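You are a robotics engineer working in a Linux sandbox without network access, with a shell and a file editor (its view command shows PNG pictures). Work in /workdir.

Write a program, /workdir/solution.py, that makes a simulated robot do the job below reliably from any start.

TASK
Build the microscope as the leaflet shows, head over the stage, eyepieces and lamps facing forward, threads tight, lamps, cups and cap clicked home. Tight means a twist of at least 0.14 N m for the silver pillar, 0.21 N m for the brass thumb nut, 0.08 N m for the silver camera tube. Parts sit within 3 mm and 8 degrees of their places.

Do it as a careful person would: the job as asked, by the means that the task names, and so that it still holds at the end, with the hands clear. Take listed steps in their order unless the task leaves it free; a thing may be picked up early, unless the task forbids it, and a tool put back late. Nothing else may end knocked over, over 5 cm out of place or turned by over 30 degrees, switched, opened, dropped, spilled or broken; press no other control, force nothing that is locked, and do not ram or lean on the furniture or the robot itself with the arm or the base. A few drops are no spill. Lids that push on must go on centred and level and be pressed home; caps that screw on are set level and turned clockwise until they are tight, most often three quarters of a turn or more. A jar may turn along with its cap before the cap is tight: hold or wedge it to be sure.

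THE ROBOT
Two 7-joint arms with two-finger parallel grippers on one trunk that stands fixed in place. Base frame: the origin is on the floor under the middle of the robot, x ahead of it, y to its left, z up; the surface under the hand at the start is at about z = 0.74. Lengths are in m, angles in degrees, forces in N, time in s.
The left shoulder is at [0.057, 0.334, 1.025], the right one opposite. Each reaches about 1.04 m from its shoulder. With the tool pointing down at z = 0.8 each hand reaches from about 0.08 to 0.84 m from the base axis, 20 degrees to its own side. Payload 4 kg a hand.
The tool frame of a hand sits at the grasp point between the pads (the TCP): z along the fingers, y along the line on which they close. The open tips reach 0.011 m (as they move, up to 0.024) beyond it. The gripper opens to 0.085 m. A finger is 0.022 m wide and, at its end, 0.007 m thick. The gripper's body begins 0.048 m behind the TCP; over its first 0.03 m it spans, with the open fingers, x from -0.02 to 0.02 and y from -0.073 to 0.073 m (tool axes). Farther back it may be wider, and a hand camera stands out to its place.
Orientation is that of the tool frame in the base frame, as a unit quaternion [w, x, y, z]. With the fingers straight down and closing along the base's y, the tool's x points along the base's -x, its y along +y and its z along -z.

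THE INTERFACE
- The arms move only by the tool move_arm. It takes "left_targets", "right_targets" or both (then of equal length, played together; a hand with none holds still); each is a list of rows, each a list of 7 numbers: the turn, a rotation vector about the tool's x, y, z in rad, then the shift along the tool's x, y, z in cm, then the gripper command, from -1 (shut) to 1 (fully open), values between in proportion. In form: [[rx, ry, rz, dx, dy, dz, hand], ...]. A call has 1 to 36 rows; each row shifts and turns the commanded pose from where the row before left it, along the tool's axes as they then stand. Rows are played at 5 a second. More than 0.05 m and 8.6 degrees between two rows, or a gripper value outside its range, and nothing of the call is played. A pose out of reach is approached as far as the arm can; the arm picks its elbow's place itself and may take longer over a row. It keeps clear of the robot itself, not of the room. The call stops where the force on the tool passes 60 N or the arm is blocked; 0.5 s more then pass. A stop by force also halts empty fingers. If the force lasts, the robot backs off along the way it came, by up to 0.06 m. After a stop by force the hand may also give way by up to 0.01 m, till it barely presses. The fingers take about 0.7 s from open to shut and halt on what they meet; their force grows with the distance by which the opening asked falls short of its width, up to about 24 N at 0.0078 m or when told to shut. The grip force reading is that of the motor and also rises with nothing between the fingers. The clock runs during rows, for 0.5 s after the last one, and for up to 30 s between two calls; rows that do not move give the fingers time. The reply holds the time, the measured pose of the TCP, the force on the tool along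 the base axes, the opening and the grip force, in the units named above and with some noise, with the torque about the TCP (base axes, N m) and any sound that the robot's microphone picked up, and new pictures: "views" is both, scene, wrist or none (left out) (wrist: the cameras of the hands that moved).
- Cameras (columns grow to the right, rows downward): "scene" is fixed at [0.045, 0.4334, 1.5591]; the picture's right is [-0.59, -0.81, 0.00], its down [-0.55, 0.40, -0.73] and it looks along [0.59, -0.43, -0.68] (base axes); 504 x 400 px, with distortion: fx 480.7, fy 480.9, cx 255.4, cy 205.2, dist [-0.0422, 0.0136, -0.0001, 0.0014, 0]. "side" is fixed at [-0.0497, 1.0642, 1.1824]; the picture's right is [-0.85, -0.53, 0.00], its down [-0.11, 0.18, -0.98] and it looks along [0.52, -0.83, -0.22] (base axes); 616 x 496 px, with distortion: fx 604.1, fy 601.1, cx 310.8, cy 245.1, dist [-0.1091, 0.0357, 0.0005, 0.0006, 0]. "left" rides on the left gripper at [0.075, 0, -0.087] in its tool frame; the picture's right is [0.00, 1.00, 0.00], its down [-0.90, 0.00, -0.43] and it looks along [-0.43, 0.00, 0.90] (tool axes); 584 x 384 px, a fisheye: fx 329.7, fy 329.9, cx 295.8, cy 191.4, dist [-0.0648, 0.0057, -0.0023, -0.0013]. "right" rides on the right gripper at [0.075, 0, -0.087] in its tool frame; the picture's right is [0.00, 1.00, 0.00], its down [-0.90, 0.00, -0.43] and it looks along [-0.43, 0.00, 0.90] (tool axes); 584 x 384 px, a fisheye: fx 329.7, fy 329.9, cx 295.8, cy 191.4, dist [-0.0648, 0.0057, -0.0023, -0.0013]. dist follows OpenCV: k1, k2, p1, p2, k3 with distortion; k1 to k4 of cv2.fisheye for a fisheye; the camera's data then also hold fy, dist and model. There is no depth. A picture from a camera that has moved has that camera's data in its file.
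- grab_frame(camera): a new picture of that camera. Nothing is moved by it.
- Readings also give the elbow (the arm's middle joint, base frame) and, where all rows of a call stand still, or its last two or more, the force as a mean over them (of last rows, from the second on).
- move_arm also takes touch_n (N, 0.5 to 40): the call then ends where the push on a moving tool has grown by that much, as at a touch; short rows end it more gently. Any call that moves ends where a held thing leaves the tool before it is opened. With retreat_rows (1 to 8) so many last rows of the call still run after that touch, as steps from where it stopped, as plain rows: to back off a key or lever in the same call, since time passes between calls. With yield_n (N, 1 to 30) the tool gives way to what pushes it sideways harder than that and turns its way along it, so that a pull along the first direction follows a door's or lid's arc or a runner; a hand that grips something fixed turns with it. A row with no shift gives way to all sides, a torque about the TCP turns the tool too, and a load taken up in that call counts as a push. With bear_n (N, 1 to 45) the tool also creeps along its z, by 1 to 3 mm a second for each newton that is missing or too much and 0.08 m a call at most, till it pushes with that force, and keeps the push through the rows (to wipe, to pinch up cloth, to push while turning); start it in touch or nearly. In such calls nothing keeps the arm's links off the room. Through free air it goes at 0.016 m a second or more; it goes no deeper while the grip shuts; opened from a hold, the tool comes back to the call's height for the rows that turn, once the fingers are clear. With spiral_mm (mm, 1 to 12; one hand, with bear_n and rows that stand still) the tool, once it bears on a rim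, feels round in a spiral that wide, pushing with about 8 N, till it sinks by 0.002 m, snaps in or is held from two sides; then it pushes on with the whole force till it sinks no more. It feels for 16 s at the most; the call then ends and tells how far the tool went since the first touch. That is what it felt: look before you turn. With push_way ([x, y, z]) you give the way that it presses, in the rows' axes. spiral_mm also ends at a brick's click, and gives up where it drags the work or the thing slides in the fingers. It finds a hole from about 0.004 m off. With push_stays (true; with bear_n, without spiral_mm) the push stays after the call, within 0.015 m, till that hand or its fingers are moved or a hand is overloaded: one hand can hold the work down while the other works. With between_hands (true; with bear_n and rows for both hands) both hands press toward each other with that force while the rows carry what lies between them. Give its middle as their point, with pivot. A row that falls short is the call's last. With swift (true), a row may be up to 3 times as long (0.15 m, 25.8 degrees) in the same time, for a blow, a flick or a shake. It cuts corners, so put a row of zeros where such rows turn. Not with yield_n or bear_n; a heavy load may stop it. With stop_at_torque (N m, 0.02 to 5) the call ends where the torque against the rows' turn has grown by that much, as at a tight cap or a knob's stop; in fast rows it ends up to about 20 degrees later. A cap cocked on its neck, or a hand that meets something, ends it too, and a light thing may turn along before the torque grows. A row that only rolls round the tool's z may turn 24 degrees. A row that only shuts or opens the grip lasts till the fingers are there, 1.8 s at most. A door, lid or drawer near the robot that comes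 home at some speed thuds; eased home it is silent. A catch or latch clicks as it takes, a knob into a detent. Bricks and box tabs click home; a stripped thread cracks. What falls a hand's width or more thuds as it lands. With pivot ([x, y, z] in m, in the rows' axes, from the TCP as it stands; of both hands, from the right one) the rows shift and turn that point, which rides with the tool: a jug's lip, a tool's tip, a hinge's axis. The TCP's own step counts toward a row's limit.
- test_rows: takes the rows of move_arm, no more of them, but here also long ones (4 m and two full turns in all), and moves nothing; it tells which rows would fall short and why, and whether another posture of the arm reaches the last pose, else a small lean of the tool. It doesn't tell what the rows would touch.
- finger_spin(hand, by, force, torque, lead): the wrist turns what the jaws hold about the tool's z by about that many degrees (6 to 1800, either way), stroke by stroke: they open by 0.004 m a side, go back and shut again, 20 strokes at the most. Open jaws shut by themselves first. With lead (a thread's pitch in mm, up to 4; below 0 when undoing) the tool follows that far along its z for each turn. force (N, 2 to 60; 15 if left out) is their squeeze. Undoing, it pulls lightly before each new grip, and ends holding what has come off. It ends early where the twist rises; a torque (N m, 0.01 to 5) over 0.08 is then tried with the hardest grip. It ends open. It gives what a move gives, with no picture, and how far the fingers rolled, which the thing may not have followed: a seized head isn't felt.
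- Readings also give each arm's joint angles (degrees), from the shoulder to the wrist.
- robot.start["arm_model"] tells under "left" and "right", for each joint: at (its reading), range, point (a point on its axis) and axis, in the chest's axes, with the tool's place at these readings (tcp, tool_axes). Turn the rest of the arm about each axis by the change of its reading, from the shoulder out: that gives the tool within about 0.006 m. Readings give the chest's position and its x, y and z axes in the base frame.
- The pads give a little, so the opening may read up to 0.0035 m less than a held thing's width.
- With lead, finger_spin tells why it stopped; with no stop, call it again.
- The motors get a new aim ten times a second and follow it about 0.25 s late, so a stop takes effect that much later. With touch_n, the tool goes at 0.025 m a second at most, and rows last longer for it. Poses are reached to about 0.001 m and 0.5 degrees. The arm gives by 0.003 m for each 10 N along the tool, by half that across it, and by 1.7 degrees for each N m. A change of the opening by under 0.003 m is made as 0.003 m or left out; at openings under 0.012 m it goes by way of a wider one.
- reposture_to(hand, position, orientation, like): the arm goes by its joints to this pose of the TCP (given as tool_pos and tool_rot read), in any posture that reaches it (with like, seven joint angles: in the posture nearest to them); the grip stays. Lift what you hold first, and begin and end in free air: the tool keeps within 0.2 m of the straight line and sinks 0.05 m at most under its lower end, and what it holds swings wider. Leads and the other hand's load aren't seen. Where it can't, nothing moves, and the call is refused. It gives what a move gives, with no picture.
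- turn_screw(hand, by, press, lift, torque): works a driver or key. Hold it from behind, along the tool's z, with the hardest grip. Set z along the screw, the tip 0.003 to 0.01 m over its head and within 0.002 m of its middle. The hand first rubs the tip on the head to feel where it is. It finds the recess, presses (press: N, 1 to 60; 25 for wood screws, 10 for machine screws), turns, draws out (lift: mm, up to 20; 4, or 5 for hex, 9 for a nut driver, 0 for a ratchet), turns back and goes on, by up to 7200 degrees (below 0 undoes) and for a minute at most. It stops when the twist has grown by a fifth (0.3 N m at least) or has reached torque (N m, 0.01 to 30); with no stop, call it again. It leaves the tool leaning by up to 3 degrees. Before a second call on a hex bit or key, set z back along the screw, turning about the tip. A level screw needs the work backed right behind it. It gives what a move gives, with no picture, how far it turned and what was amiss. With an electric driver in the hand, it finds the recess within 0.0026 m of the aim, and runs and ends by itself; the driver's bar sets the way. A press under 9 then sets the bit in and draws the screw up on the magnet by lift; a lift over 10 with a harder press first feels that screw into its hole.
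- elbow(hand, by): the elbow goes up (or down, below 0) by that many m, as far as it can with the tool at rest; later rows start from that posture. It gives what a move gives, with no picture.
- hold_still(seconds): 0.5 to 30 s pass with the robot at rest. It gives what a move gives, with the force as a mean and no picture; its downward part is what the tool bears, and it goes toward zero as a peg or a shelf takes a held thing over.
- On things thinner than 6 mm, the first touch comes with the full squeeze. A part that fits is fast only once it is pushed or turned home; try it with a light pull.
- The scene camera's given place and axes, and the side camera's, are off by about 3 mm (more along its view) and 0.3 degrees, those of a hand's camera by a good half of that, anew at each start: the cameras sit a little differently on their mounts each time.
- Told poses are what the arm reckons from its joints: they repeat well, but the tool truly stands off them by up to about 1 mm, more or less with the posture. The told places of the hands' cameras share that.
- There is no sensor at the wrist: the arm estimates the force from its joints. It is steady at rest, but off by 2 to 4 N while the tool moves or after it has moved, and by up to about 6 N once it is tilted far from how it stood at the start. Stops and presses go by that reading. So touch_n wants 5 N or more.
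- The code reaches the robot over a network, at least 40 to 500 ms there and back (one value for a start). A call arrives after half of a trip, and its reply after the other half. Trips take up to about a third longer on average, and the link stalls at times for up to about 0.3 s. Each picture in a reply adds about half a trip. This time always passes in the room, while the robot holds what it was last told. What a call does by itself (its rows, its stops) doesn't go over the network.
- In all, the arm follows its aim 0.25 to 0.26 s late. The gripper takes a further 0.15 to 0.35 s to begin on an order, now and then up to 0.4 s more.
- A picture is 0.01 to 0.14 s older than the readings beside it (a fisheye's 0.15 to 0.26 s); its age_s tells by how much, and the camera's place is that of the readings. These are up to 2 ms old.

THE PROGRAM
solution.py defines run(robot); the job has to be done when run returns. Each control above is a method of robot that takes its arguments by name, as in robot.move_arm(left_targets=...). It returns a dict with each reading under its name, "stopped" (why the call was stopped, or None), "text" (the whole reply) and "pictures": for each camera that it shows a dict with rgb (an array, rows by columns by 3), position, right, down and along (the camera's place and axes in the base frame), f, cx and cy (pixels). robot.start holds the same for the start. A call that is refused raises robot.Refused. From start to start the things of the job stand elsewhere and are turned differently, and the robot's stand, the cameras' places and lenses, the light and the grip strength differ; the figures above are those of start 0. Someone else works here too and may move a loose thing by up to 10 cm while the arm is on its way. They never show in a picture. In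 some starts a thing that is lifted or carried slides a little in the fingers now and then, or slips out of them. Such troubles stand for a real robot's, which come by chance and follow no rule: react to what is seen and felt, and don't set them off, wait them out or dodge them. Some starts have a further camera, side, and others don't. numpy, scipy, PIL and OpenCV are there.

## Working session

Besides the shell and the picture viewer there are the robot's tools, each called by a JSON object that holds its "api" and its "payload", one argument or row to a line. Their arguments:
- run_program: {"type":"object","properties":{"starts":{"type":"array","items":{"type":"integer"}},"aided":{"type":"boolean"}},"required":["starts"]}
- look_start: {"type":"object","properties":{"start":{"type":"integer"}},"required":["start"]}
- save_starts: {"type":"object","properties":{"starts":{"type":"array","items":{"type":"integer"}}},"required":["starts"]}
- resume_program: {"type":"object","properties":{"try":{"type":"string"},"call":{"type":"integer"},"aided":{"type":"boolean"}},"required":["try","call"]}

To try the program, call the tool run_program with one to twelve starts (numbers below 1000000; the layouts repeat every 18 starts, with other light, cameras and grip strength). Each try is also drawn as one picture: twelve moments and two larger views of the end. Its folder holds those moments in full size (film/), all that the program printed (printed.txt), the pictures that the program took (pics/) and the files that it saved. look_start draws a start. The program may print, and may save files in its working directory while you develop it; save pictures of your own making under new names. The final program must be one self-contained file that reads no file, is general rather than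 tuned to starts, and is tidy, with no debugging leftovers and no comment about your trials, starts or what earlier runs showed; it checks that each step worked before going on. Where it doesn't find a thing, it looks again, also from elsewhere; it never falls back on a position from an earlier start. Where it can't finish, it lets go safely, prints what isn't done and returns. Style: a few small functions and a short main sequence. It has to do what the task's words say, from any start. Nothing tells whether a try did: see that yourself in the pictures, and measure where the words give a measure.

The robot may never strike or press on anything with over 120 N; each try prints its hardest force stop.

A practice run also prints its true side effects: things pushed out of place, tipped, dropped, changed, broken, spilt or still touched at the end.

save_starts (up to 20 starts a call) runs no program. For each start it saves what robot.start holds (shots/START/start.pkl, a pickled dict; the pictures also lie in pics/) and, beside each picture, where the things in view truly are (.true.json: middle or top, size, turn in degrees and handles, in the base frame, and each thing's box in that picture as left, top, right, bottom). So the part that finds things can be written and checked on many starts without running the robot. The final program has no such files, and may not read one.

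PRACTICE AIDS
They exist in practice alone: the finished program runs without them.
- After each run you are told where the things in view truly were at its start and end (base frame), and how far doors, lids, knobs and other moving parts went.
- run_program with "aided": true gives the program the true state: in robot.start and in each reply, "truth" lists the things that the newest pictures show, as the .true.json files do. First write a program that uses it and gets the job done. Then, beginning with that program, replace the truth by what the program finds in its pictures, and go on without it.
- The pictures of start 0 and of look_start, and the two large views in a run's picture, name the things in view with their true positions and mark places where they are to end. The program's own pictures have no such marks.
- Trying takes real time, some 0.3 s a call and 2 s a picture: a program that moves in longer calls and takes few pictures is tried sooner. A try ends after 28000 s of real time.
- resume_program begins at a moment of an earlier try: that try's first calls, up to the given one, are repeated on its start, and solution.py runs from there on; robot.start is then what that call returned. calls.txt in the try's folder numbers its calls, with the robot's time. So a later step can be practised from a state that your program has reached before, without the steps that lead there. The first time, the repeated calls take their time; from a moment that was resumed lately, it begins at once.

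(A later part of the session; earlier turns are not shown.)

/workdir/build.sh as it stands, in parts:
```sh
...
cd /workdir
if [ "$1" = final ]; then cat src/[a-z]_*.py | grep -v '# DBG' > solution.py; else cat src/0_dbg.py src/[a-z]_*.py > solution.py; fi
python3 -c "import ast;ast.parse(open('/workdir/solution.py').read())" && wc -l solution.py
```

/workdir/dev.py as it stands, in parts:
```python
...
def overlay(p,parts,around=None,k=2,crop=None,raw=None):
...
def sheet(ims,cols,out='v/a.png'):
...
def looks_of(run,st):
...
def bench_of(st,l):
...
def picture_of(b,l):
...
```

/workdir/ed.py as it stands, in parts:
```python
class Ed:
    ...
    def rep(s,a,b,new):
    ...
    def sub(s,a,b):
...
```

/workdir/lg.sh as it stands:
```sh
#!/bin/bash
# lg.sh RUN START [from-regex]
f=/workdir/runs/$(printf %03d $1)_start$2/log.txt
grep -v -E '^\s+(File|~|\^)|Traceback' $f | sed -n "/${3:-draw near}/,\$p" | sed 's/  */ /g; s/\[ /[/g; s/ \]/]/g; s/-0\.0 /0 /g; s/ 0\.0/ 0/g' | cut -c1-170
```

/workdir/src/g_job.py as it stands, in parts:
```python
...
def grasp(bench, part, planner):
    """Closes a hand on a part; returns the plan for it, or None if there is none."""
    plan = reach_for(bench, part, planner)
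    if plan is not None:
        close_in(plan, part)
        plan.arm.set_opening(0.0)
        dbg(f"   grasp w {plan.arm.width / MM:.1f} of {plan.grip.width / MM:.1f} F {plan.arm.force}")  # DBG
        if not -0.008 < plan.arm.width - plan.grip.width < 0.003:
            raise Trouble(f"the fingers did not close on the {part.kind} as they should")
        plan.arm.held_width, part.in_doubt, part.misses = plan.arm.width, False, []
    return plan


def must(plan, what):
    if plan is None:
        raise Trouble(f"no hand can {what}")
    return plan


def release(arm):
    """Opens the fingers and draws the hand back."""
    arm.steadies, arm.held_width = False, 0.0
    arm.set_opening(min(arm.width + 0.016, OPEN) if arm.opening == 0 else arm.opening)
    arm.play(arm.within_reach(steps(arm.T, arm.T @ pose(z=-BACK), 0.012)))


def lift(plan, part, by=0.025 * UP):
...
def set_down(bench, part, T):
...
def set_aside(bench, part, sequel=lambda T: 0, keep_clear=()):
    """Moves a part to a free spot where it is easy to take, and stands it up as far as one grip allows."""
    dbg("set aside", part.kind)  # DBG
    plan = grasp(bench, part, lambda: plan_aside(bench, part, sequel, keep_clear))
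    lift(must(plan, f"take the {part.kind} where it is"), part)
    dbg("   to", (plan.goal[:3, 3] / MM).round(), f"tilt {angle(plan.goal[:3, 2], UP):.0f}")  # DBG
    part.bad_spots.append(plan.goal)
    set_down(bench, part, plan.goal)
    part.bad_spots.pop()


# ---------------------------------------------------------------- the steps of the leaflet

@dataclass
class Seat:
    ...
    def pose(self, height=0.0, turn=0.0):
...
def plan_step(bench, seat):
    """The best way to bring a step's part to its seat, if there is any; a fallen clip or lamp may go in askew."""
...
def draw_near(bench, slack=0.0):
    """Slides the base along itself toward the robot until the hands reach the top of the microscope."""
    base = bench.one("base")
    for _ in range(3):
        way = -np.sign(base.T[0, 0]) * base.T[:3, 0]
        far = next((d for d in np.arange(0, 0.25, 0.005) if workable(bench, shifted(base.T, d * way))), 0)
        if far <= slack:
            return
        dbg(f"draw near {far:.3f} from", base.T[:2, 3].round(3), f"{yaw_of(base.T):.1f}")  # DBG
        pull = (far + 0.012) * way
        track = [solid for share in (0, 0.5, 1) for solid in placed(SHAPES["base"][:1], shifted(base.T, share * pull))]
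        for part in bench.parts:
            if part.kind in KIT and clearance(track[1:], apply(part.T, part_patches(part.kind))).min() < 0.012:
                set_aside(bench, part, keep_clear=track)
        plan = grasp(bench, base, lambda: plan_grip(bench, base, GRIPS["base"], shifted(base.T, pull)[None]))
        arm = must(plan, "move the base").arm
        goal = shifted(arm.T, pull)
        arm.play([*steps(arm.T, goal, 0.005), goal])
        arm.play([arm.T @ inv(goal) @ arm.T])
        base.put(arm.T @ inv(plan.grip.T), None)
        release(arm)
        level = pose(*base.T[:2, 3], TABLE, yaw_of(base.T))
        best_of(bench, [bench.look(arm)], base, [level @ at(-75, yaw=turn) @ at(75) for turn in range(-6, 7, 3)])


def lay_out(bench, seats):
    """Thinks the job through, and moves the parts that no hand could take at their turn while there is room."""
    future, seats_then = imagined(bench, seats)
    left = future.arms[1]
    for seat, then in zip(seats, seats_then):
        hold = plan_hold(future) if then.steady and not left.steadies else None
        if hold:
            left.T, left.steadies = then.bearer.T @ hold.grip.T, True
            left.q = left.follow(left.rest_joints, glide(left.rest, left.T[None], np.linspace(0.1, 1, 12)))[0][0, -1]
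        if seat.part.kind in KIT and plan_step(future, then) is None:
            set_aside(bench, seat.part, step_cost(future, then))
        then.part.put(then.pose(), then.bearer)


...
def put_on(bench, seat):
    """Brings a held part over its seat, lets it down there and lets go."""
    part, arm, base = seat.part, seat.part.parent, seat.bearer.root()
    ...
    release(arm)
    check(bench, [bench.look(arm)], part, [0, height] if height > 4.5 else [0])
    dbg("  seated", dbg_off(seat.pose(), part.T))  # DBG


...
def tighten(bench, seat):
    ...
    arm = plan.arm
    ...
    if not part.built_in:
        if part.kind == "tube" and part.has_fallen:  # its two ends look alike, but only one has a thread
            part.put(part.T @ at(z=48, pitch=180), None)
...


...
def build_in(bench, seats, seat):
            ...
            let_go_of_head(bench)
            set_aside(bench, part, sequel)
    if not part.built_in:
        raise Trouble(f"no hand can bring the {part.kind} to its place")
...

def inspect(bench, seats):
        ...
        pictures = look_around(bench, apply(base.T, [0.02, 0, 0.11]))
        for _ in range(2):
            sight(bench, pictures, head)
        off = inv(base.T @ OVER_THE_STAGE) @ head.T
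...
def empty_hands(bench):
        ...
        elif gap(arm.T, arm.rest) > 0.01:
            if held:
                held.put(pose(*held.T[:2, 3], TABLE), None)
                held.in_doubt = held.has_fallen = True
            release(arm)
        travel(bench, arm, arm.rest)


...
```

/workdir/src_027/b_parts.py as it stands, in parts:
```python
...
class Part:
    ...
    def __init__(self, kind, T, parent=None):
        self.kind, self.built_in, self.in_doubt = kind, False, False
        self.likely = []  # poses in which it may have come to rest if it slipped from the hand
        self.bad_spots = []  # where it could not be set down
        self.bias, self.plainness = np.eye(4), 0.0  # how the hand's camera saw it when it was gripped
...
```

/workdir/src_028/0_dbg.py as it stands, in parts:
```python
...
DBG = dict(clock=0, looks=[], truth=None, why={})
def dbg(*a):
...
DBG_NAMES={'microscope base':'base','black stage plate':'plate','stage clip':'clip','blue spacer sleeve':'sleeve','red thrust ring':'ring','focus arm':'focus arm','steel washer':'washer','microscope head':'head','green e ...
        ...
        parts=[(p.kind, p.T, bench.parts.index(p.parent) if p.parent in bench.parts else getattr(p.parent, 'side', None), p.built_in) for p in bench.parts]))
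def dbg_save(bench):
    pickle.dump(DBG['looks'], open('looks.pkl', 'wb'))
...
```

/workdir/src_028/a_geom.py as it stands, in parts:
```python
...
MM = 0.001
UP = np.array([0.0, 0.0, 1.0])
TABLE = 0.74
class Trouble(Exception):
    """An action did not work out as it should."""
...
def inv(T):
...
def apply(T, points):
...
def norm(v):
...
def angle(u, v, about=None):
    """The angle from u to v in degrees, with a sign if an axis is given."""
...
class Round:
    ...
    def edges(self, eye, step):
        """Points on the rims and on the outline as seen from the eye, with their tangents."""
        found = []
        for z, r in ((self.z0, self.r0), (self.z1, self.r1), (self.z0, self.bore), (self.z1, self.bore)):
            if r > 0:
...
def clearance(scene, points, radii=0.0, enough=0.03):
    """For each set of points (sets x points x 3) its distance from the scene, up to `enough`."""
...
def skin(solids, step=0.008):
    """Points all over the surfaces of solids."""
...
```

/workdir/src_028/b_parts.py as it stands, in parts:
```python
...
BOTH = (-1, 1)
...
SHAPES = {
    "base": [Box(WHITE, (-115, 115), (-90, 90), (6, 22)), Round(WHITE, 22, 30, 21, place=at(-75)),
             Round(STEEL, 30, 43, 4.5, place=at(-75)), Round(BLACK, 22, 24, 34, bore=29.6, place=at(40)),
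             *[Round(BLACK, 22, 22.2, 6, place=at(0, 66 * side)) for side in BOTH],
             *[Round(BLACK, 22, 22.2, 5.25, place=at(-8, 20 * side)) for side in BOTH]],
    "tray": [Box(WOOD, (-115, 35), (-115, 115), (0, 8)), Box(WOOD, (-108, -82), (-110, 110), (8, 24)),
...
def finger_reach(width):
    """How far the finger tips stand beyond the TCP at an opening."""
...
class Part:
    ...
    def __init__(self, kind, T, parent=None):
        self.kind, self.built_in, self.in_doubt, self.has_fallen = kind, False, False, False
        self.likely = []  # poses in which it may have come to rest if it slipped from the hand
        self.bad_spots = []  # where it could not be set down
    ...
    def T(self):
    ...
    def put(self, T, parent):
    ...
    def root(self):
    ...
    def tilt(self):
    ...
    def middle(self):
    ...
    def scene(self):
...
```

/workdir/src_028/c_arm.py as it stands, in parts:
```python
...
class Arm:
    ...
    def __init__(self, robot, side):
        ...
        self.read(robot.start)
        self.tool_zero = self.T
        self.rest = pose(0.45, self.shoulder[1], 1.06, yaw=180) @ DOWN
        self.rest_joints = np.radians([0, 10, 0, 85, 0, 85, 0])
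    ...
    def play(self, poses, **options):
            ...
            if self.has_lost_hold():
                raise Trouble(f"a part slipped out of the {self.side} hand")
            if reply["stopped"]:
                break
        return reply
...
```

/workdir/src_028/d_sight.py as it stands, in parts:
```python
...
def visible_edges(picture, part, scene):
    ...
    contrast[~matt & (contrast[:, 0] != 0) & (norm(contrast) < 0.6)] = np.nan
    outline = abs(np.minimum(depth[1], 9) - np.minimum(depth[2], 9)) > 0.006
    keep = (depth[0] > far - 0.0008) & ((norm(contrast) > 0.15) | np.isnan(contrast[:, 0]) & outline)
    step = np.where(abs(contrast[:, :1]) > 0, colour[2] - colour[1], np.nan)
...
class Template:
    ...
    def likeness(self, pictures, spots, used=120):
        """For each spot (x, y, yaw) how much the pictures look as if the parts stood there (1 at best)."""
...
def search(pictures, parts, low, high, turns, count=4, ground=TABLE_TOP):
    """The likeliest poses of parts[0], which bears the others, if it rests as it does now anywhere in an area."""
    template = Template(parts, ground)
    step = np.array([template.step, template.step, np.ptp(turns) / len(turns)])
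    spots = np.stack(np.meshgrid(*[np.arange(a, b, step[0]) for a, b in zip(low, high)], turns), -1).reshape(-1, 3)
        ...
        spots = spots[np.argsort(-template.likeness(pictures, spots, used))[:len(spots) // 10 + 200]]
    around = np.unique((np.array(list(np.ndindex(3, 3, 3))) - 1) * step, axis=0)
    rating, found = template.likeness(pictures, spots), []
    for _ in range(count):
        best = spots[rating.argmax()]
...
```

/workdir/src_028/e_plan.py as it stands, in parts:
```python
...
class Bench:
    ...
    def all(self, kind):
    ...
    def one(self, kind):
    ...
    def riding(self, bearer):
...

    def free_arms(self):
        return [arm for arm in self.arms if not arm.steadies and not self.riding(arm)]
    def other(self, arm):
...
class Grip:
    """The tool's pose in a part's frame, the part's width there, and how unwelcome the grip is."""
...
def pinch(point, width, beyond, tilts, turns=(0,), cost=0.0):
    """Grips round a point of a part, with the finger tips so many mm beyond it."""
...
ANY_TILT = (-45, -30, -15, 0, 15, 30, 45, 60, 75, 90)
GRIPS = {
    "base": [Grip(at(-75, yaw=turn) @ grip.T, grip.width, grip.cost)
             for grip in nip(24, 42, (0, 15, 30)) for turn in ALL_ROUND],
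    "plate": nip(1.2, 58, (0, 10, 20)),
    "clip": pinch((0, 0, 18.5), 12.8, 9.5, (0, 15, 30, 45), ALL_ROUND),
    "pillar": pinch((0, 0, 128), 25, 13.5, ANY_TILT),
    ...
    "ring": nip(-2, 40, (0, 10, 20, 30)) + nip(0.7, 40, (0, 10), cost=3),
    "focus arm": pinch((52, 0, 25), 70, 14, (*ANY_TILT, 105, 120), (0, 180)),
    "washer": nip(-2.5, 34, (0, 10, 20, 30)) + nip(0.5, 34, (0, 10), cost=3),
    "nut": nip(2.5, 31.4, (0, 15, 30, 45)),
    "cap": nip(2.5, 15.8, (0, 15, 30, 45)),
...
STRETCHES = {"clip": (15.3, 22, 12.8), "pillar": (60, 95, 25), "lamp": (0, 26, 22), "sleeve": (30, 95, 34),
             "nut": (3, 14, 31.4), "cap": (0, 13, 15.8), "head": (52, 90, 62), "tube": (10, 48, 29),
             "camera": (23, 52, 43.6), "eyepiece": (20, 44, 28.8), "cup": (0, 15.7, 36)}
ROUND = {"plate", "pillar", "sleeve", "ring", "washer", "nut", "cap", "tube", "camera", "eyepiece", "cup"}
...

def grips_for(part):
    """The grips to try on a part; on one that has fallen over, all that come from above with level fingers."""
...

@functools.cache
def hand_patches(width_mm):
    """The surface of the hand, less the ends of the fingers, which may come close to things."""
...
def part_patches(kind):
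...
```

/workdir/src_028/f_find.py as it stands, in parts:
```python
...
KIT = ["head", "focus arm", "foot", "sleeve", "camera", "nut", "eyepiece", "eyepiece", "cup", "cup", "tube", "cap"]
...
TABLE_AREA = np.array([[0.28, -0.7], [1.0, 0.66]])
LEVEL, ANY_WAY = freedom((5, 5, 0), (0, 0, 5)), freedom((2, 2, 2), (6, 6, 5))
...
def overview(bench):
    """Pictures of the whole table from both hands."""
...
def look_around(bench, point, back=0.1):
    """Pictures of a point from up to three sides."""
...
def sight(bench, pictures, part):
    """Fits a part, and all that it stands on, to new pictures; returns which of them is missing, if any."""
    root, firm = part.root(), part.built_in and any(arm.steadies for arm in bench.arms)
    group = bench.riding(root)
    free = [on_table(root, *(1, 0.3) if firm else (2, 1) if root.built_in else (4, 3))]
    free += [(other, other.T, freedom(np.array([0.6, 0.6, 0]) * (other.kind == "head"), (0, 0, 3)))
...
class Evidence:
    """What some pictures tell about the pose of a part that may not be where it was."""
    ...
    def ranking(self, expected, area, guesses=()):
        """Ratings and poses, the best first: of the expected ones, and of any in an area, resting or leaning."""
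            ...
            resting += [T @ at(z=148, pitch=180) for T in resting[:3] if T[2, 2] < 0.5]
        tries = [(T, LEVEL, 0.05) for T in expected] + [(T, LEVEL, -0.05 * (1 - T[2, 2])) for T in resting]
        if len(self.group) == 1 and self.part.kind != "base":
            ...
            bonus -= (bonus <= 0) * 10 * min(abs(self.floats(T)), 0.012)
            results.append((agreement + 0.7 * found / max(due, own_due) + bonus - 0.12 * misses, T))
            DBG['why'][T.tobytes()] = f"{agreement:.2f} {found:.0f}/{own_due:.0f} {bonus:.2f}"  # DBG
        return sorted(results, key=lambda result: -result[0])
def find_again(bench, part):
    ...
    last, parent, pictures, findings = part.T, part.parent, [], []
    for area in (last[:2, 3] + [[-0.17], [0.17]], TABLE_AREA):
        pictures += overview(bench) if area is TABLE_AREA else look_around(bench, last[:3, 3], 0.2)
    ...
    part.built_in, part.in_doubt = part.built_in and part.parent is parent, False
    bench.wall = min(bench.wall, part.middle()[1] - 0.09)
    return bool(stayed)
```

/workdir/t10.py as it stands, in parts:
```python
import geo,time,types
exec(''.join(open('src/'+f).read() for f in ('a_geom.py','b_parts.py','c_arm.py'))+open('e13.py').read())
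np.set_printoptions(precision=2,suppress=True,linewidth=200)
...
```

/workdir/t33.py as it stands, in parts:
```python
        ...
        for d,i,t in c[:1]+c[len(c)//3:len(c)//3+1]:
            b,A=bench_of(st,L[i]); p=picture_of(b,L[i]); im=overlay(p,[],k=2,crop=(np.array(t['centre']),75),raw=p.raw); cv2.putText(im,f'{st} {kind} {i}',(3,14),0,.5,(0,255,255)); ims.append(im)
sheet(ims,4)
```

```bash
cd /workdir && ./lg.sh 28 123 'DROP cup after rows 9' | grep -v -E ' ! |press|way|TRUTH' | sed -n '3,22p' | cut -c1-120; echo; ./lg.sh 28 128 'STEP washer' | grep -v -E ' ! |press|way' | sed -n '1,24p' | cut -c1-120
```

```text
3067 find_again cup [0.507 -0.07 0.74] (wall 4565 cpu 953)
3083 guess[183] cup 0.80 [554. -65. 740.] tilt 0 (0.57 180/311 -0.00)
3114 found[186] cup 0.86 [554. -65. 740.] tilt 0 (0.46 523/791 -0.00)
3114 STEP cup (wall 4615 cpu 973)
3114 plan head left cost 2.4 tilt 75 z [0.01 -0.97 -0.26] x [-0. 0.26 -0.97]
3132 sight[187] head 0.51 0.48 : -0.5 -1.5 0 | 0 0 0.8
3135 sight[188] head 0.49 0.41 : -0.1 -0.2 0 | 0 0 -2.2
3147 grasp w 56.2 of 56.0 F [2.1 2.7 1.8]
3147 steady 0.9 -0.6 0 | 0 0 1.4
3148 plan cup right cost 1.9 tilt 15 z [-0.07 0.25 -0.97] x [-0.25 0.93 0.26]
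3156 sight[189] cup 0.37 0.37 : -0.4 0.2 0 | 0 0 0
3159 sight[190] cup 0.35 0.31 : 0.1 0 0 | 0 0 -0.0
3170 grasp w 30.0 of 36.0 F [1.1 0.4 0.7]
3184 sight[191] head 0.43 0.19 : -0.5 2.4 0 | 0 0 0.1
3194 short -2.9 0 0.1 -2.9 | -0.1 -0.3 0.1
3201 TROUBLE the cup does not go home
3227 sight[192] cup 0.31 0.31 : -0.4 1.1 0 | 0 0 0
3244 STEP cup (wall 4889 cpu 982)
3244 plan head left cost 2.4 tilt 75 z [0.02 -0.97 -0.26] x [-0. 0.26 -0.97]
3250 sight[193] head 0.53 0.54 : 0.3 -2.0 0 | 0 0 1.3

1196 STEP washer (wall 1597 cpu 196)
1196 plan washer right cost 1.6 tilt 10 z [0.17 04 -0.98] x [0.96 0.21 0.17]
1206 sight[94] washer 0.68 0.66 : 0.1 0.1 0 | 0 0 -0.0
1209 sight[95] washer 0.67 0.57 : 0 0.1 0 | 0 0 -0.0
1219 grasp w 34.0 of 34.0 F [-0.6 -0.3 -1.3]
1228 sight[96] base 0.48 0.70 : -0.3 0.1 0 | 0 0 0.1
1237 short 1.0 0.1 -0.1 1.0 | -0.1 -0.3 -0.1
1240 sight[97] washer 0.52 0.11 : 0.1 0.1 0 | 0 0 -0.1
1240 washer [0.565 096 0.924] -117 tilt 0 [0.3 0.15]
1240 TROUBLE the washer is stuck
1255 STEP washer (wall 1638 cpu 197)
1255 plan washer left cost 1.1 tilt 0 z [-0. 0. -1.] x [0.54 -0.84 -0.]
1260 sight[98] washer 0.56 0.33 : -0.9 0 0 | 0 0 -0.2
1263 sight[99] washer 0.53 0.26 : -0.6 0.2 0 | 0 0 0.1
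1275 grasp w 7.0 of 34.0 F [-0.3 -0.9 2.2]
1275 TROUBLE the fingers did not close on the washer as they should
1289 find_again washer [0.566 094 0.924] (wall 1673 cpu 199)
1303 guess[102] washer 0.62 [521. -16. 740.] tilt 0 (0.49 16/85 -0.00)
1323 TRUTH[103] washer loose [44 112 181 1 0]
1354 found[105] washer 0.39 [497. -1. 740.] tilt 0 (0.29 77/211 -0.12)
1354 guess[105] washer 0.55 [566. 95. 924.] tilt 0 (0.45 83/338 05)
1373 TRUTH[106] washer loose [-1 1 -3 1 0]
1387 found[108] washer 0.49 [564. 83. 769.] tilt 22 (0.25 59/120 -0.11)
1450 guess[120] washer 0.77 [514. -116. 740.] tilt 0 (0.66 63/190 -0.12)
```

```bash
cd /workdir && cat > sh.py <<'E'
# sh.py RUN:START:LOOK:KIND[:radius_px[:n]] ... crops with the believed overlay
from dev import *
ims=[]; cache={}
for a in sys.argv[1:]:
    w=a.split(':'); run,st,i=map(int,w[:3]); kind=w[3]
    if (run,st) not in cache: cache[run,st]=looks_of(run,st)
    L=cache[run,st]; b,A=bench_of(st,L[i]); p=picture_of(b,L[i])
    part=b.all(kind)[int(w[5])] if len(w)>5 else min(b.all(kind),key=lambda q:norm(q.T[:3,3]-A.T[:3,3])); c=part.middle()
    r=float(w[4]) if len(w)>4 else 60
    if r<0:
        t=min((t for t in L[i]['truth'] if DBG_NAMES.get(t['name'])==kind),key=lambda t:norm(t['centre']-c)+(t.get('tilt',0)<5)); c=np.array(t['centre']); r=-r
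    im=cv2.resize(overlay(p,[part],b.scene([part]),k=3,crop=(c,r),raw=p.raw),(280,280),interpolation=cv2.INTER_AREA); cv2.putText(im,f'{st} {kind} {i}',(3,14),0,.5,(0,255,255)); ims.append(im)
sheet(ims,min(len(ims),4))
E
sed -n '/^def picture_of/,$p' dev.py; for s in 121 125 126; do ls runs/028_start$s/pics | tail -2 | tr '\n' ' '; done; python3 sh.py 28:128:97:washer 28:128:99:washer 28:128:106:washer 28:127:86:washer 28:123:50:clip:-50 28:123:52:clip:-50 28:123:55:clip:-50 28:123:68:clip:-50; ./lg.sh 28 123 'DROP clip' | grep -E 'guess|found|TROUBLE|plan|TRUTH|!' | head -20 | cut -c1-150
```

```text
def picture_of(b,l):
    A=[a for a in b.arms if a.side==l['side']][0]; O=b.other(A); keep=(A.T,A.q,A.width,O.T,O.q,O.width)
    A.T,A.q,A.width=l['T'],l['q'],l['width']; O.T,O.q,O.width=l['oT'],l['oq'],l['owidth']
    raw=cv2.imread(l['file'])[:,:,::-1].copy()
    p=Picture(dict(l['shot'],rgb=raw),A,placed(hand_shape(A.width),A.T)+O.body()); p.raw=raw
    A.T,A.q,A.width,O.T,O.q,O.width=keep
    return p
410_left.json 410_left.png 343_left.json 343_left.png 268_left.json 268_left.png 616 TROUBLE a part slipped out of the right hand
634 TRUTH[47] clip loose [-44 -3 19 40 -173]
651 guess[49] clip 0.32 [629. 81. 775.] tilt 23 (0.37 -4/68 -0.00)
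690 TRUTH[50] clip loose [-7 48 -6 40 4]
690 TRUTH[50] clip loose [0 0 -1 0 -1]
693 TRUTH[51] clip loose [-7 48 -6 40 4]
693 TRUTH[51] clip loose [0 0 -1 0 -1]
702 TRUTH[52] clip loose [-7 48 -6 40 4]
702 TRUTH[52] clip loose [0 0 -1 0 -1]
702 found[52] clip 0.22 [672. 97. 745.] tilt 84 (0.35 10/184 -0.16)
702 guess[52] clip 0.32 [629. 81. 775.] tilt 23 (0.37 -4/68 -0.00)
724 TRUTH[53] clip loose [-7 48 -6 40 4]
724 TRUTH[53] clip loose [0 0 -1 0 -1]
728 TRUTH[54] clip loose [-7 48 -6 40 4]
728 TRUTH[54] clip loose [0 0 -1 0 -1]
734 TRUTH[55] clip loose [-7 48 -6 40 4]
734 TRUTH[55] clip loose [0 0 -1 0 -1]
734 found[55] clip 0.26 [672. 113. 745.] tilt 84 (0.41 5/187 -0.16)
792 guess[67] clip 0.68 [487. -549. 745.] tilt 84 (0.32 66/113 -0.04)
811 TRUTH[68] clip loose [-7 48 -6 40 4]
```

View /workdir/v/a.png

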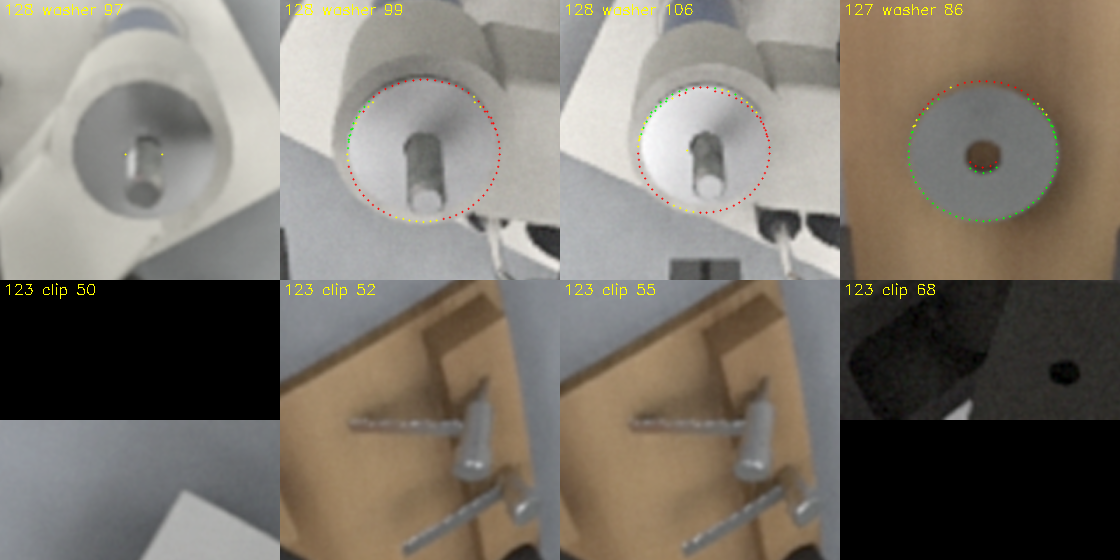

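```bash
cd /workdir && for s in 121 125 126; do ./lg.sh 28 $s 'STEP clip' | grep -E 'guess|found|TROUBLE|find_again|grasp|plan' | head -9 | cut -c1-130; echo; done; for s in 119 121; do ./lg.sh 28 $s 'DROP plate' | grep -E 'found|TROUBLE|grasp|plan' | head -9 | cut -c1-130; done
```

```text
550 plan clip right cost 0.8 tilt 15 z [0.22 0.13 -0.97] x [0.84 0.48 0.26]
576 grasp w 12.7 of 12.8 F [-1.4 -0.5 0.2]
582 TROUBLE a part slipped out of the right hand
596 find_again clip [0.624 -0.014 0.74] (wall 774 cpu 128)
615 guess[49] clip 0.50 [637. -135. 753.] tilt 84 (0.43 23/137 -0.04)
664 found[52] clip 0.46 [636. -136. 753.] tilt 84 (0.44 36/367 -0.04)
664 guess[52] clip 0.35 [561. 80. 784.] tilt 147 (0.38 15/174 -0.09)
706 found[55] clip -0.16 [525. 109. 745.] tilt 84 (0.00 0/20 -0.26)

402 plan clip right cost 0.8 tilt 15 z [0.22 0.13 -0.97] x [0.83 0.49 0.26]
421 grasp w 12.8 of 12.8 F [0.6 -0.9 1.3]
428 TROUBLE a part slipped out of the right hand
440 find_again clip [0.765 -0.187 0.74] (wall 579 cpu 82)
464 guess[36] clip 0.51 [742. -192. 753.] tilt 84 (0.53 7/201 -0.04)
516 found[39] clip 0.51 [743. -192. 753.] tilt 84 (0.46 44/341 -0.04)
516 guess[39] clip 0.27 [667. -37. 775.] tilt 23 (0.28 -2/79 -0.01)
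551 found[42] clip 0.21 [670. -44. 784.] tilt 147 (0.30 11/210 -0.13)

240 plan clip right cost 1.0 tilt 15 z [0.25 -0.05 -0.97] x [0.95 -0.19 0.26]
262 grasp w 12.7 of 12.8 F [0.2 2. 0.5]
266 TROUBLE a part slipped out of the right hand
280 find_again clip [0.733 -0.178 0.74] (wall 466 cpu 71)
304 guess[27] clip 0.61 [871. -290. 748.] tilt 58 (0.41 32/69 -0.13)
372 found[30] clip 0.44 [876. -285. 763.] tilt 157 (0.21 85/183 -0.10)
372 guess[30] clip 0.29 [613. -10. 767.] tilt 84 (0.44 -9/45 -0.04)
408 found[33] clip 0.16 [622. -64. 748.] tilt 62 (0.25 55/222 -0.25)

237 TROUBLE a part slipped out of the right hand
286 found[29] plate 1.13 [610. -245. 756.] tilt 0 (0.56 2355/3154 05)
286 plan plate right cost 0.9 tilt 0 z [-0. -0. -1.] x [0.98 0.21 -0.]
310 grasp w 58.1 of 58.0 F [-2.4 2.4 -0.7]
322 TROUBLE a part slipped out of the right hand
372 found[38] plate 1.08 [530. -58. 762.] tilt 0 (0.39 3680/4071 05)
372 plan clip right cost 0.6 tilt 0 z [-0. -0. -1.] x [0.75 0.67 -0.]
395 grasp w 12.9 of 12.8 F [-1.2 2.8 1.5]
438 plan clip right cost 0.7 tilt 0 z [-0. -0. -1.] x [0.55 0.84 -0.]
339 TROUBLE a part slipped out of the right hand
401 found[32] plate 1.12 [587. -145. 756.] tilt 0 (0.57 2205/3053 05)
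401 plan plate right cost 1.0 tilt 0 z [-0. -0. -1.] x [0.26 0.97 -0.]
428 grasp w 56.7 of 58.0 F [-0.1 0. 0.4]
432 TROUBLE a part slipped out of the right hand
499 found[40] plate 1.13 [531. 16. 762.] tilt 0 (0.55 3316/4020 -0.00)
499 plan plate left cost 1.3 tilt 0 z [-0. 0. -1.] x [0.26 -0.97 -0.]
530 grasp w 57.7 of 58.0 F [-1.5 0.4 0.3]
550 plan clip right cost 0.8 tilt 15 z [0.22 0.13 -0.97] x [0.84 0.48 0.26]
```

```bash
cd /workdir && grep -B5 -A1 'held up' runs/028_start123/log.txt | grep -v TRUTH | cut -c1-210; ./lg.sh 28 120 'DROP head' | head -1;  grep -B4 -A9 'no free way' runs/028_start120/log.txt | grep -v -E 'TRUTH|sight' | cut -c1-150
```

```text
811    found[68] clip 0.68 [ 521. -536.  762.] tilt 147 (0.38 65/115 -0.09)
811 STEP clip (wall 1995 cpu 797)
811 set aside clip
811   plan clip right cost 104.9 tilt 150 z [-0.03 -0.04 -1.  ] x [ 0.6   0.8  -0.05]
848    ! r stopped in row 5 (right hand): the force on the tool passed its limit at 60 N (the readings are from after the
848 TROUBLE the right arm was held up: stopped in row 5 (right hand): the force on the tool passed its limit at 60 N (the readings are from after the stop); the commanded pose is now the measured one
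861 STEP clip (wall 2044 cpu 819)
--
1217    lamp [0.553 0.146 0.762] -179 tilt 0 [0.77 0.77 0.76]
1217   seated 0.0 0.0 0.0 | 0.0 0.0 -0.7
1217 STEP lamp (wall 2325 cpu 827)
1217   plan lamp right cost 2.2 tilt 45 z [ 0.15  0.69 -0.71] x [0.15 0.69 0.71]
1233    ! r the right forearm leant on something, up to 64 N stopped in row 3 (right hand): the arm was blocked; the commanded pose is now the measured one
1233 TROUBLE the right arm was held up: stopped in row 3 (right hand): the arm was blocked; the commanded pose is now the measured one
1234    ! r the right forearm leant on something, up to 12 N
173 DROP head after rows 7
1753    grasp w 56.1 of 56.0 F [-0.6  1.5 -0.4]
1753    steady -0.7 -0.9 -0.0 | 0.0 0.0 2.6
1754   plan tube right cost 4.7 tilt 45 z [ 0.68 -0.18 -0.71] x [-0.68  0.18 -0.71]
1754    way r risk 3.86 legs [2, 21, 4, 3] hand 30/-4@20/18 link 30/-31@27/14 strain 0.1
1754 TROUBLE the right arm finds no free way
1775 STEP tube (wall 2334 cpu 253)
1775   plan head left cost 2.3 tilt 75 z [ 0.05 -0.96 -0.26] x [-0.01  0.26 -0.97]
1796    grasp w 56.1 of 56.0 F [ 0.8  0.5 -1.1]
```

```bash
cd /workdir && cat runs/02[5678]_start*/log.txt | grep -E ' plan ' | awk '{k=$3; i=4; if($3=="focus"){k="arm";i=5}; c[k]=c[k]" "$(i+2)} END{for(k in c){n=split(c[k],a," "); asort(a); print k,n,"med",a[int(n/2)],"p90",a[int(n*.9)],"top",a[n-3],a[n-2],a[n-1],a[n]}}' 2>/dev/null || cat runs/02[5678]_start*/log.txt | python3 -c "
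import sys,re,collections,numpy as np
c=collections.defaultdict(list)
for l in sys.stdin:
    m=re.search(r' plan (.*?) (left|right) cost (\S+)',l)
    if m: c[m[1]].append(float(m[3]))
for k,v in c.items(): v=np.sort(v); print(k,len(v),np.percentile(v,[50,90]).round(1),v[-5:])"; cat runs/02[78]_start*/log.txt | grep ' way ' | awk '$5>1.7' | cut -c1-120 | tail -22; cat t36.py
```

```text
camera 26 med 0.9 p90 4.1 top 4.1 4.2 4.6 4.6
clip 54 med 0.8 p90 1.4 top 1.5 1.5 1.6 104.9
cap 36 med 2.1 p90 2.3 top 2.4 2.7 4.2 4.3
pillar 46 med 0.5 p90 0.8 top 1.6 1.8 1.8 1.8
nut 37 med 1.0 p90 2.0 top 2.2 2.2 2.3 2.6
washer 20 med 1.4 p90 2.0 top 2.0 2.0 2.1 2.2
base 31 med 0.8 p90 1.6 top 1.6 1.6 1.6 1.6
plate 27 med 1.0 p90 1.1 top 1.1 1.2 1.2 1.3
reach_for(bench, 0 med  p90  top    
eyepiece 29 med 0.9 p90 1.2 top 1.2 1.7 1.7 3.2
arm 30 med 0.8 p90 1.3 top 1.3 1.3 1.5 1.6
ring 20 med 1.5 p90 2.0 top 2.0 2.0 2.0 2.1
tube 55 med 0.9 p90 1.8 top 2.2 2.4 4.7 6.3
cup 66 med 2.3 p90 2.7 top 3.2 3.5 3.9 3.9
lamp 87 med 3.2 p90 4.7 top 4.9 5.0 5.1 6.2
head 94 med 2.3 p90 2.5 top 3.0 5.0 7.5 9.9
sleeve 23 med 2.1 p90 2.3 top 2.3 2.3 2.3 2.6
710    way r risk 1.89 legs [2, 11, 17, 3] hand 9/9@0/30 link 30/30@0/30 strain 0.2
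557    way l risk 3.51 legs [1, 23, 16, 6] hand 25/21@40/25 link 4/-0@10/30 strain 0.2
581    way l risk 4.24 legs [1, 23, 4] hand 30/30@0/30 link 2/-7@9/30 strain 0.1
597    way l risk 5.06 legs [1, 23, 4] hand 30/30@0/30 link -6/-16@8/30 strain 0.1
612    way l risk 5.51 legs [1, 23, 4] hand 30/23@4/30 link -16/-23@8/30 strain 0.1
626    way l risk 4.70 legs [25] hand 29/8@3/30 link -25/-33@6/30 strain 0.1
638    way l risk 4.63 legs [25] hand 27/8@3/30 link -26/-33@6/30 strain 0.2
650    way l risk 4.58 legs [25] hand 25/7@3/30 link -27/-34@6/30 strain 0.2
662    way l risk 4.55 legs [25] hand 25/7@3/30 link -27/-33@6/30 strain 0.2
673    way l risk 4.50 legs [25] hand 23/6@3/30 link -28/-34@6/30 strain 0.2
684    way l risk 4.44 legs [25] hand 22/7@3/30 link -29/-34@6/30 strain 0.2
697    way l risk 4.37 legs [25] hand 19/7@3/30 link -30/-34@6/30 strain 0.2
709    way l risk 4.29 legs [25] hand 17/6@3/30 link -30/-34@5/30 strain 0.2
722    way l risk 4.19 legs [25] hand 15/7@3/30 link -31/-35@5/30 strain 0.2
733    way l risk 4.10 legs [25] hand 13/8@3/30 link -32/-35@5/30 strain 0.2
1053    way r risk 1.79 legs [3, 6, 6, 3] hand 10/10@0/30 link 30/19@3/30 strain 0.2
648    way r risk 2.09 legs [1, 10, 15, 7] hand 19/11@32/15 link 30/3@26/22 strain 0.1
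1754    way r risk 3.86 legs [2, 21, 4, 3] hand 30/-4@20/18 link 30/-31@27/14 strain 0.1
1307    way r risk 1.88 legs [3, 8, 7, 3] hand 10/10@0/30 link 30/17@3/30 strain 0.1
1538    way l risk 2.27 legs [2] hand 15/8@1/10 link 30/30@0/30 strain 0.1
1558    way l risk 2.22 legs [1, 9, 6, 1] hand 11/11@0/30 link 30/30@0/30 strain 0.1
784    way r risk 1.83 legs [2, 8, 7, 3] hand 10/10@0/27 link 30/30@0/30 strain 0.2
# steel model regression: own agreement of shiny parts, old vs new render
import dev; from dev import *
G=dev.__dict__; new=render
def old(scene, eye, rays, gleam=0):
    depth, which, normal = cast(scene, eye, rays)
    paint = np.array([solid.colour for solid, _ in scene] + [UNKNOWN])[which]
    light = norm(normal) * np.maximum(0.5 + 0.5 * normal[:, 2].clip(0) ** 2, 0.7 * paint[:, 3])
    return depth, 138 * paint[:, :3] * light[:, None], paint[:, 3]
R=collections.defaultdict(list)
for st in map(int,sys.argv[1:]):
    L=looks_of(27,st)
    for line_ in open(f'runs/027_start{st}/log.txt'):
        m=re.search(r'sight\[(\d+)\] (pillar|tube|washer|nut|clip|cup|cap|lamp|eyepiece|camera|sleeve|head|ring|plate) ',line_)
        if not m: continue
        l=L[int(m[1])]; b,A=bench_of(st,l); p=picture_of(b,l)
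        part=min(b.all(m[2]),key=lambda q:norm(q.T[:3,3]-A.T[:3,3])); T=part.T; sc=b.scene([part]); row=[]
        if part.parent in b.arms: continue
        for f in (old,new):
            G['render']=f; part.put(T,part.parent); row.append(fit([p],[part],sc,[on_table(part,2,2)]))
        g,e=Surprise(p,sc).explained(part.kind,part.T); row.append(g/(e+5))
        R[m[2]].append(row)
for k,v in R.items(): v=np.array(v); print(k,len(v),'old',np.percentile(v[:,0],[5,50]),'new',np.percentile(v[:,1],[5,50]),'region',np.percentile(v[:,2],[5,20,50]))
```

```bash
cd /workdir && python3 - <<'E'
from ed import Ed
with Ed('d_sight.py') as e:
    e.sub("""    outline = abs(np.minimum(depth[1], 9) - np.minimum(depth[2], 9)) > 0.006
""","""    outline = (abs(np.minimum(depth[1], 9) - np.minimum(depth[2], 9)) > 0.006) | (shine[1] != shine[2])
""")
    e.rep("    step = np.array([template.step, template.step","    around = np.unique","""    pitch = max(template.step, np.sqrt(np.prod(np.subtract(high, low)) * len(turns) / 7e5))
    step = np.array([pitch, pitch, np.ptp(turns) / len(turns)])
    spots = np.stack(np.meshgrid(*[np.arange(a, b, pitch) for a, b in zip(low, high)], turns), -1).reshape(-1, 3)
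    for used in (10, 32, 120):
        rating = np.concatenate([template.likeness(pictures, spots[k:k + 5000], used)
                                 for k in range(0, len(spots), 5000)])
        best = np.argsort(-rating)[:len(spots) // 10 + 200 if used < 120 else None]
        spots, rating = spots[best], rating[best]
""")
    e.sub("    rating, found = template.likeness(pictures, spots), []\n","    found = []\n")
with Ed('e_plan.py') as e:
    e.rep("def grips_for(part):","@functools.cache\ndef hand_patches",'''def grips_across(part, level):
    """Grips on the round stretch of a fallen part; the fingers are level at a turn of `level` about its axis."""
    low, high, width = STRETCHES[part.kind]
    axis, reach, middle = np.arange(low, high), finger_reach(width * MM), part_patches(part.kind)[..., 2].mean() / MM
    leans = [(range(-150, 151, 15), 0)] + [((-90, -60, 60, 90), roll) for roll in (-24, -12, 12, 24)]
    for z, beyond, (tilts, roll) in itertools.product(np.linspace(low, high, 5), (-2, 0.5, 3, 6, 10), leans):
        for grip in pinch((0, 0, z), width, beyond, tilts, (level + roll, level + roll + 180)):
            x, _, depth = apply(inv(grip.T), np.outer(axis, UP) * MM).T
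            padded = axis[(abs(x) < 0.011) & (depth < reach - 0.001) & (depth > reach - 0.03)]
            if len(padded) >= 4:
                cost = 12 / len(padded) + abs(padded.mean() - middle) / 25 + 2 / (3 + beyond) + abs(roll) / 12
                yield Grip(grip.T, grip.width, cost)


def grips_by_the_ends(part, level):
    """Grips on both ends of a short fallen part, by which it can be fetched from far away."""
    length = max(solid.high[2] for solid in SHAPES[part.kind]) / MM
    for beyond, turn in itertools.product((2, 6), (-90, 90)) if part.kind in ROUND and length < 60 else ():
        for grip in pinch((0, 0, length / 2), length, beyond, (90,), level + np.arange(-45, 46, 15), cost=4 / beyond):
            yield Grip(grip.T @ pose(yaw=turn), grip.width, grip.cost)


def grips_for(part):
    """The grips to try on a part; on one that has fallen over, all that come from above and clear the ground."""
    if part.tilt() < 30 or part.kind not in STRETCHES:
        return GRIPS[part.kind]
    level, grips = np.degrees(np.arctan2(part.T[2, 1], part.T[2, 0])), []
    ground = apply(part.T, skin(SHAPES[part.kind], 0.003))[:, 2].min()
    for grip in (*grips_across(part, level), *grips_by_the_ends(part, level)):
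        tool = part.T @ grip.T
        tips = [[0.011 * s, (grip.opening / 2 + 0.007) * t, finger_reach(grip.width)] for s in BOTH for t in BOTH]
        if tool[2, 2] < -0.4 and apply(tool, tips)[:, 2].min() > ground + 0.0005:
            grips.append(grip)
    return grips + GRIPS[part.kind]


''')
    e.sub('''    "focus arm": pinch((52, 0, 25), 70, 14, (*ANY_TILT, 105, 120), (0, 180)),
''','''    "focus arm": pinch((52, 0, 25), 70, 14, (*ANY_TILT, 105, 120), (0, 180))
    + pinch((52, 0, 25), 70, 1, (-15, 0, 15), (0, 180), cost=5),
''')
    e.sub('''    def free_arms(self):''','''    def loose(self):
        return [part for part in self.parts if part.parent is None and part.kind in GRIPS and part.kind != "base"]

    def free_arms(self):''')
with Ed('c_arm.py') as e:
    e.sub("""        self.tool_zero = self.T
""","""        self.tool_zero = self.last_hold = self.T
""")
    e.sub("""                raise Trouble(f"a part slipped out of the {self.side} hand")
""","""                raise Trouble(f"a part slipped out of the {self.side} hand")
            self.last_hold = self.T
""")
with Ed('b_parts.py') as e:
    e.sub("""        self.kind, self.built_in, self.in_doubt, self.has_fallen = kind, False, False, False
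""","""        self.kind, self.built_in, self.in_doubt = kind, False, False
        self.trail = []  # places on the table over which it may have slipped from the hand
""")
with Ed('f_find.py') as e:
    e.sub("""    root, firm = part.root(), part.built_in and any(arm.steadies for arm in bench.arms)
    group = bench.riding(root)
""","""    root, group = part.root(), bench.riding(part.root())
    from_the_side = all(picture.T[2, 2] > -0.7 for picture in pictures)  # from there, distances are misjudged
    firm = part.built_in and (from_the_side or any(arm.steadies for arm in bench.arms))
""")
    e.sub("tries = [(T, LEVEL, 0.05) for T in expected]","tries = [(T, LEVEL, 0.1) for T in expected]")
    e.sub("""            results.append((agreement + 0.7 * found / max(due, own_due) + bonus - 0.12 * misses, T))
""","""            share = max(found / max(due, own_due), agreement - 0.5)
            results.append((agreement + 0.7 * share + bonus - 0.12 * misses, T))
""")
    e.rep("    for area in (last[:2, 3] + [[-0.17]","        for _ in range(2):\n            guesses = [","""    toppled = [T @ pose(pitch=tilt) for T in part.likely if part.kind in ("clip", "lamp") for tilt in (20, 40)]
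    for place in [last[:3, 3], *part.trail, None]:
        pictures += overview(bench) if place is None else look_around(bench, place, 0.2)
        area = TABLE_AREA if place is None else place[:2] + [[-0.17], [0.17]]
        area = np.maximum(area, [TABLE_AREA[0, 0], bench.wall])
        guesses = Evidence(bench, pictures, part).ranking([last] + part.likely, area, toppled)
""")
    e.sub("    bench.wall = min(bench.wall, part.middle()[1] - 0.09)\n","")
with Ed('g_job.py') as e:
    e.sub('''    """Moves a part to a free spot where it is easy to take, and stands it up as far as one grip allows."""''','''    """Moves a part to a free spot, and stands it up as far as one grip allows; tells whether a hand could."""''')
    e.rep("    lift(must(plan, f\"take the {part.kind} where it is\"), part)","\n\n# ---------------------------------------------------------------- the steps",'''    if plan is not None:
        lift(plan, part)
        dbg("   to", (plan.goal[:3, 3] / MM).round(), f"tilt {angle(plan.goal[:3, 2], UP):.0f}")  # DBG
        part.bad_spots.append(plan.goal)
        set_down(bench, part, plan.goal)
        part.bad_spots.pop()
    return plan is not None


def make_room(bench, part):
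    """Sets aside the nearest of the loose things that may keep the hands from a part."""
    def distance(other):
        return clearance(part.scene(), apply(other.T, part_patches(other.kind)), enough=0.06).min()

    near = [other for other in bench.loose() if other is not part and distance(other) < 0.05]
    if not any(set_aside(bench, other) for other in sorted(near, key=distance)):
        raise Trouble(f"no hand can take the {part.kind} where it is")
''')
    e.sub("""        for part in bench.parts:
            if part.kind in KIT and clearance(track[1:]""","""        for part in bench.loose():
            if clearance(track[1:]""")
    e.sub("""        if seat.part.kind in KIT and plan_step(future, then) is None:
""","""        under_left_arm = then.steady and seat.part.T[1, 3] > bench.one("base").T[1, 3] + 0.1
        if seat.part in bench.loose() and (under_left_arm or plan_step(future, then) is None):
""")
    e.sub("""            set_aside(bench, part, sequel)
""","""            if not set_aside(bench, part, sequel):
                make_room(bench, part)
""")
    e.sub("[0, height] if height > 4.5 else [0]","[0, height] if height > 4.5 and not seat.drops else [0]")
    e.sub("part.has_fallen:","part.trail:")
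    e.rep("            if held:\n                held.put(pose(","            release(arm)\n        travel","""            if held:
                first, last = (np.r_[(T @ held.place)[:2, 3], TABLE] for T in (arm.last_hold, arm.T))
                held.trail = list(np.linspace(first, last, 2 + int(norm(last - first) / 0.25))[1:])
                held.put(pose(*first), None)
                held.in_doubt = True
""")
with Ed('0_dbg.py') as e:
    e.sub("def dbg_save(bench):","    if len(DBG['looks']) % 3 == 0: pickle.dump(DBG['looks'], open('looks.pkl', 'wb'))\ndef dbg_save(bench):")
E
cat runs/028_start125/pics/$(ls runs/028_start125/pics | grep right.json | sed -n 5p) | head -c 600; python3 why.py 28 124 -1 tube; python3 why.py 28 123 160 eyepiece 804 -35 755;  python3 why.py 28 122 -1 'focus arm'
```

```text
{"position": [0.731, -0.1303, 1.1102], "right": [-0.0005, -1.0, -0.005], "down": [-1.0, 0.0005, 0.0114], "along": [-0.0114, 0.005, -0.9999], "f": 329.7, "cx": 295.8, "cy": 191.4, "fy": 329.9, "dist": [-0.0648, 0.0057, -0.0023, -0.0013], "model": "fisheye", "age_s": 0.2}tube [873. 268. 754.] z [ 0.02 -1.    0.  ] grips 452
  right span ok 0 kin ok 0 
  left span ok 18 kin ok 18 best room -2.8 [('pillar', np.float64(-2.8))] tool z [ 0.41  0.01 -0.91] full 0
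[('focus arm', [705.0, 251.0]), ('foot', [781.0, 188.0]), ('pillar', [781.0, 188.0]), ('leaflet', [840.0, -25.0])]
eyepiece [805. -11. 754.] z [-0.05 -1.    0.01] grips 427
  right span ok 32 kin ok 32 best room 8.5 [] tool z [ 0.2   0.48 -0.85] full 20
  left span ok 10 kin ok 6 best room 8.2 [] tool z [ 0.5  -0.03 -0.87] full 0
[('ring', [629.0, 83.0]), ('washer', [629.0, 83.0]), ('focus arm', [629.0, 83.0]), ('pillar', [629.0, 83.0]), ('sleeve', [629.0, 83.0]), ('nut', [629.0, 83.0]), ('cap', [629.0, 83.0]), ('leaflet', [844.0, 39.0])]
focus arm [617. 259. 740.] z [0. 0. 1.] grips 30
  right span ok 6 kin ok 6 best room -1.2 [('base', np.float64(-1.2))] tool z [ 0.5  -0.01 -0.87] full 0
  left span ok 20 kin ok 9 best room 9.1 [] tool z [-0.  0. -1.] full 3
[('base', [615.0, 120.0]), ('head', [658.0, 429.0]), ('foot', [752.0, 242.0]), ('pillar', [752.0, 242.0]), ('sleeve', [677.0, 312.0]), ('leaflet', [845.0, 4.0])]
```

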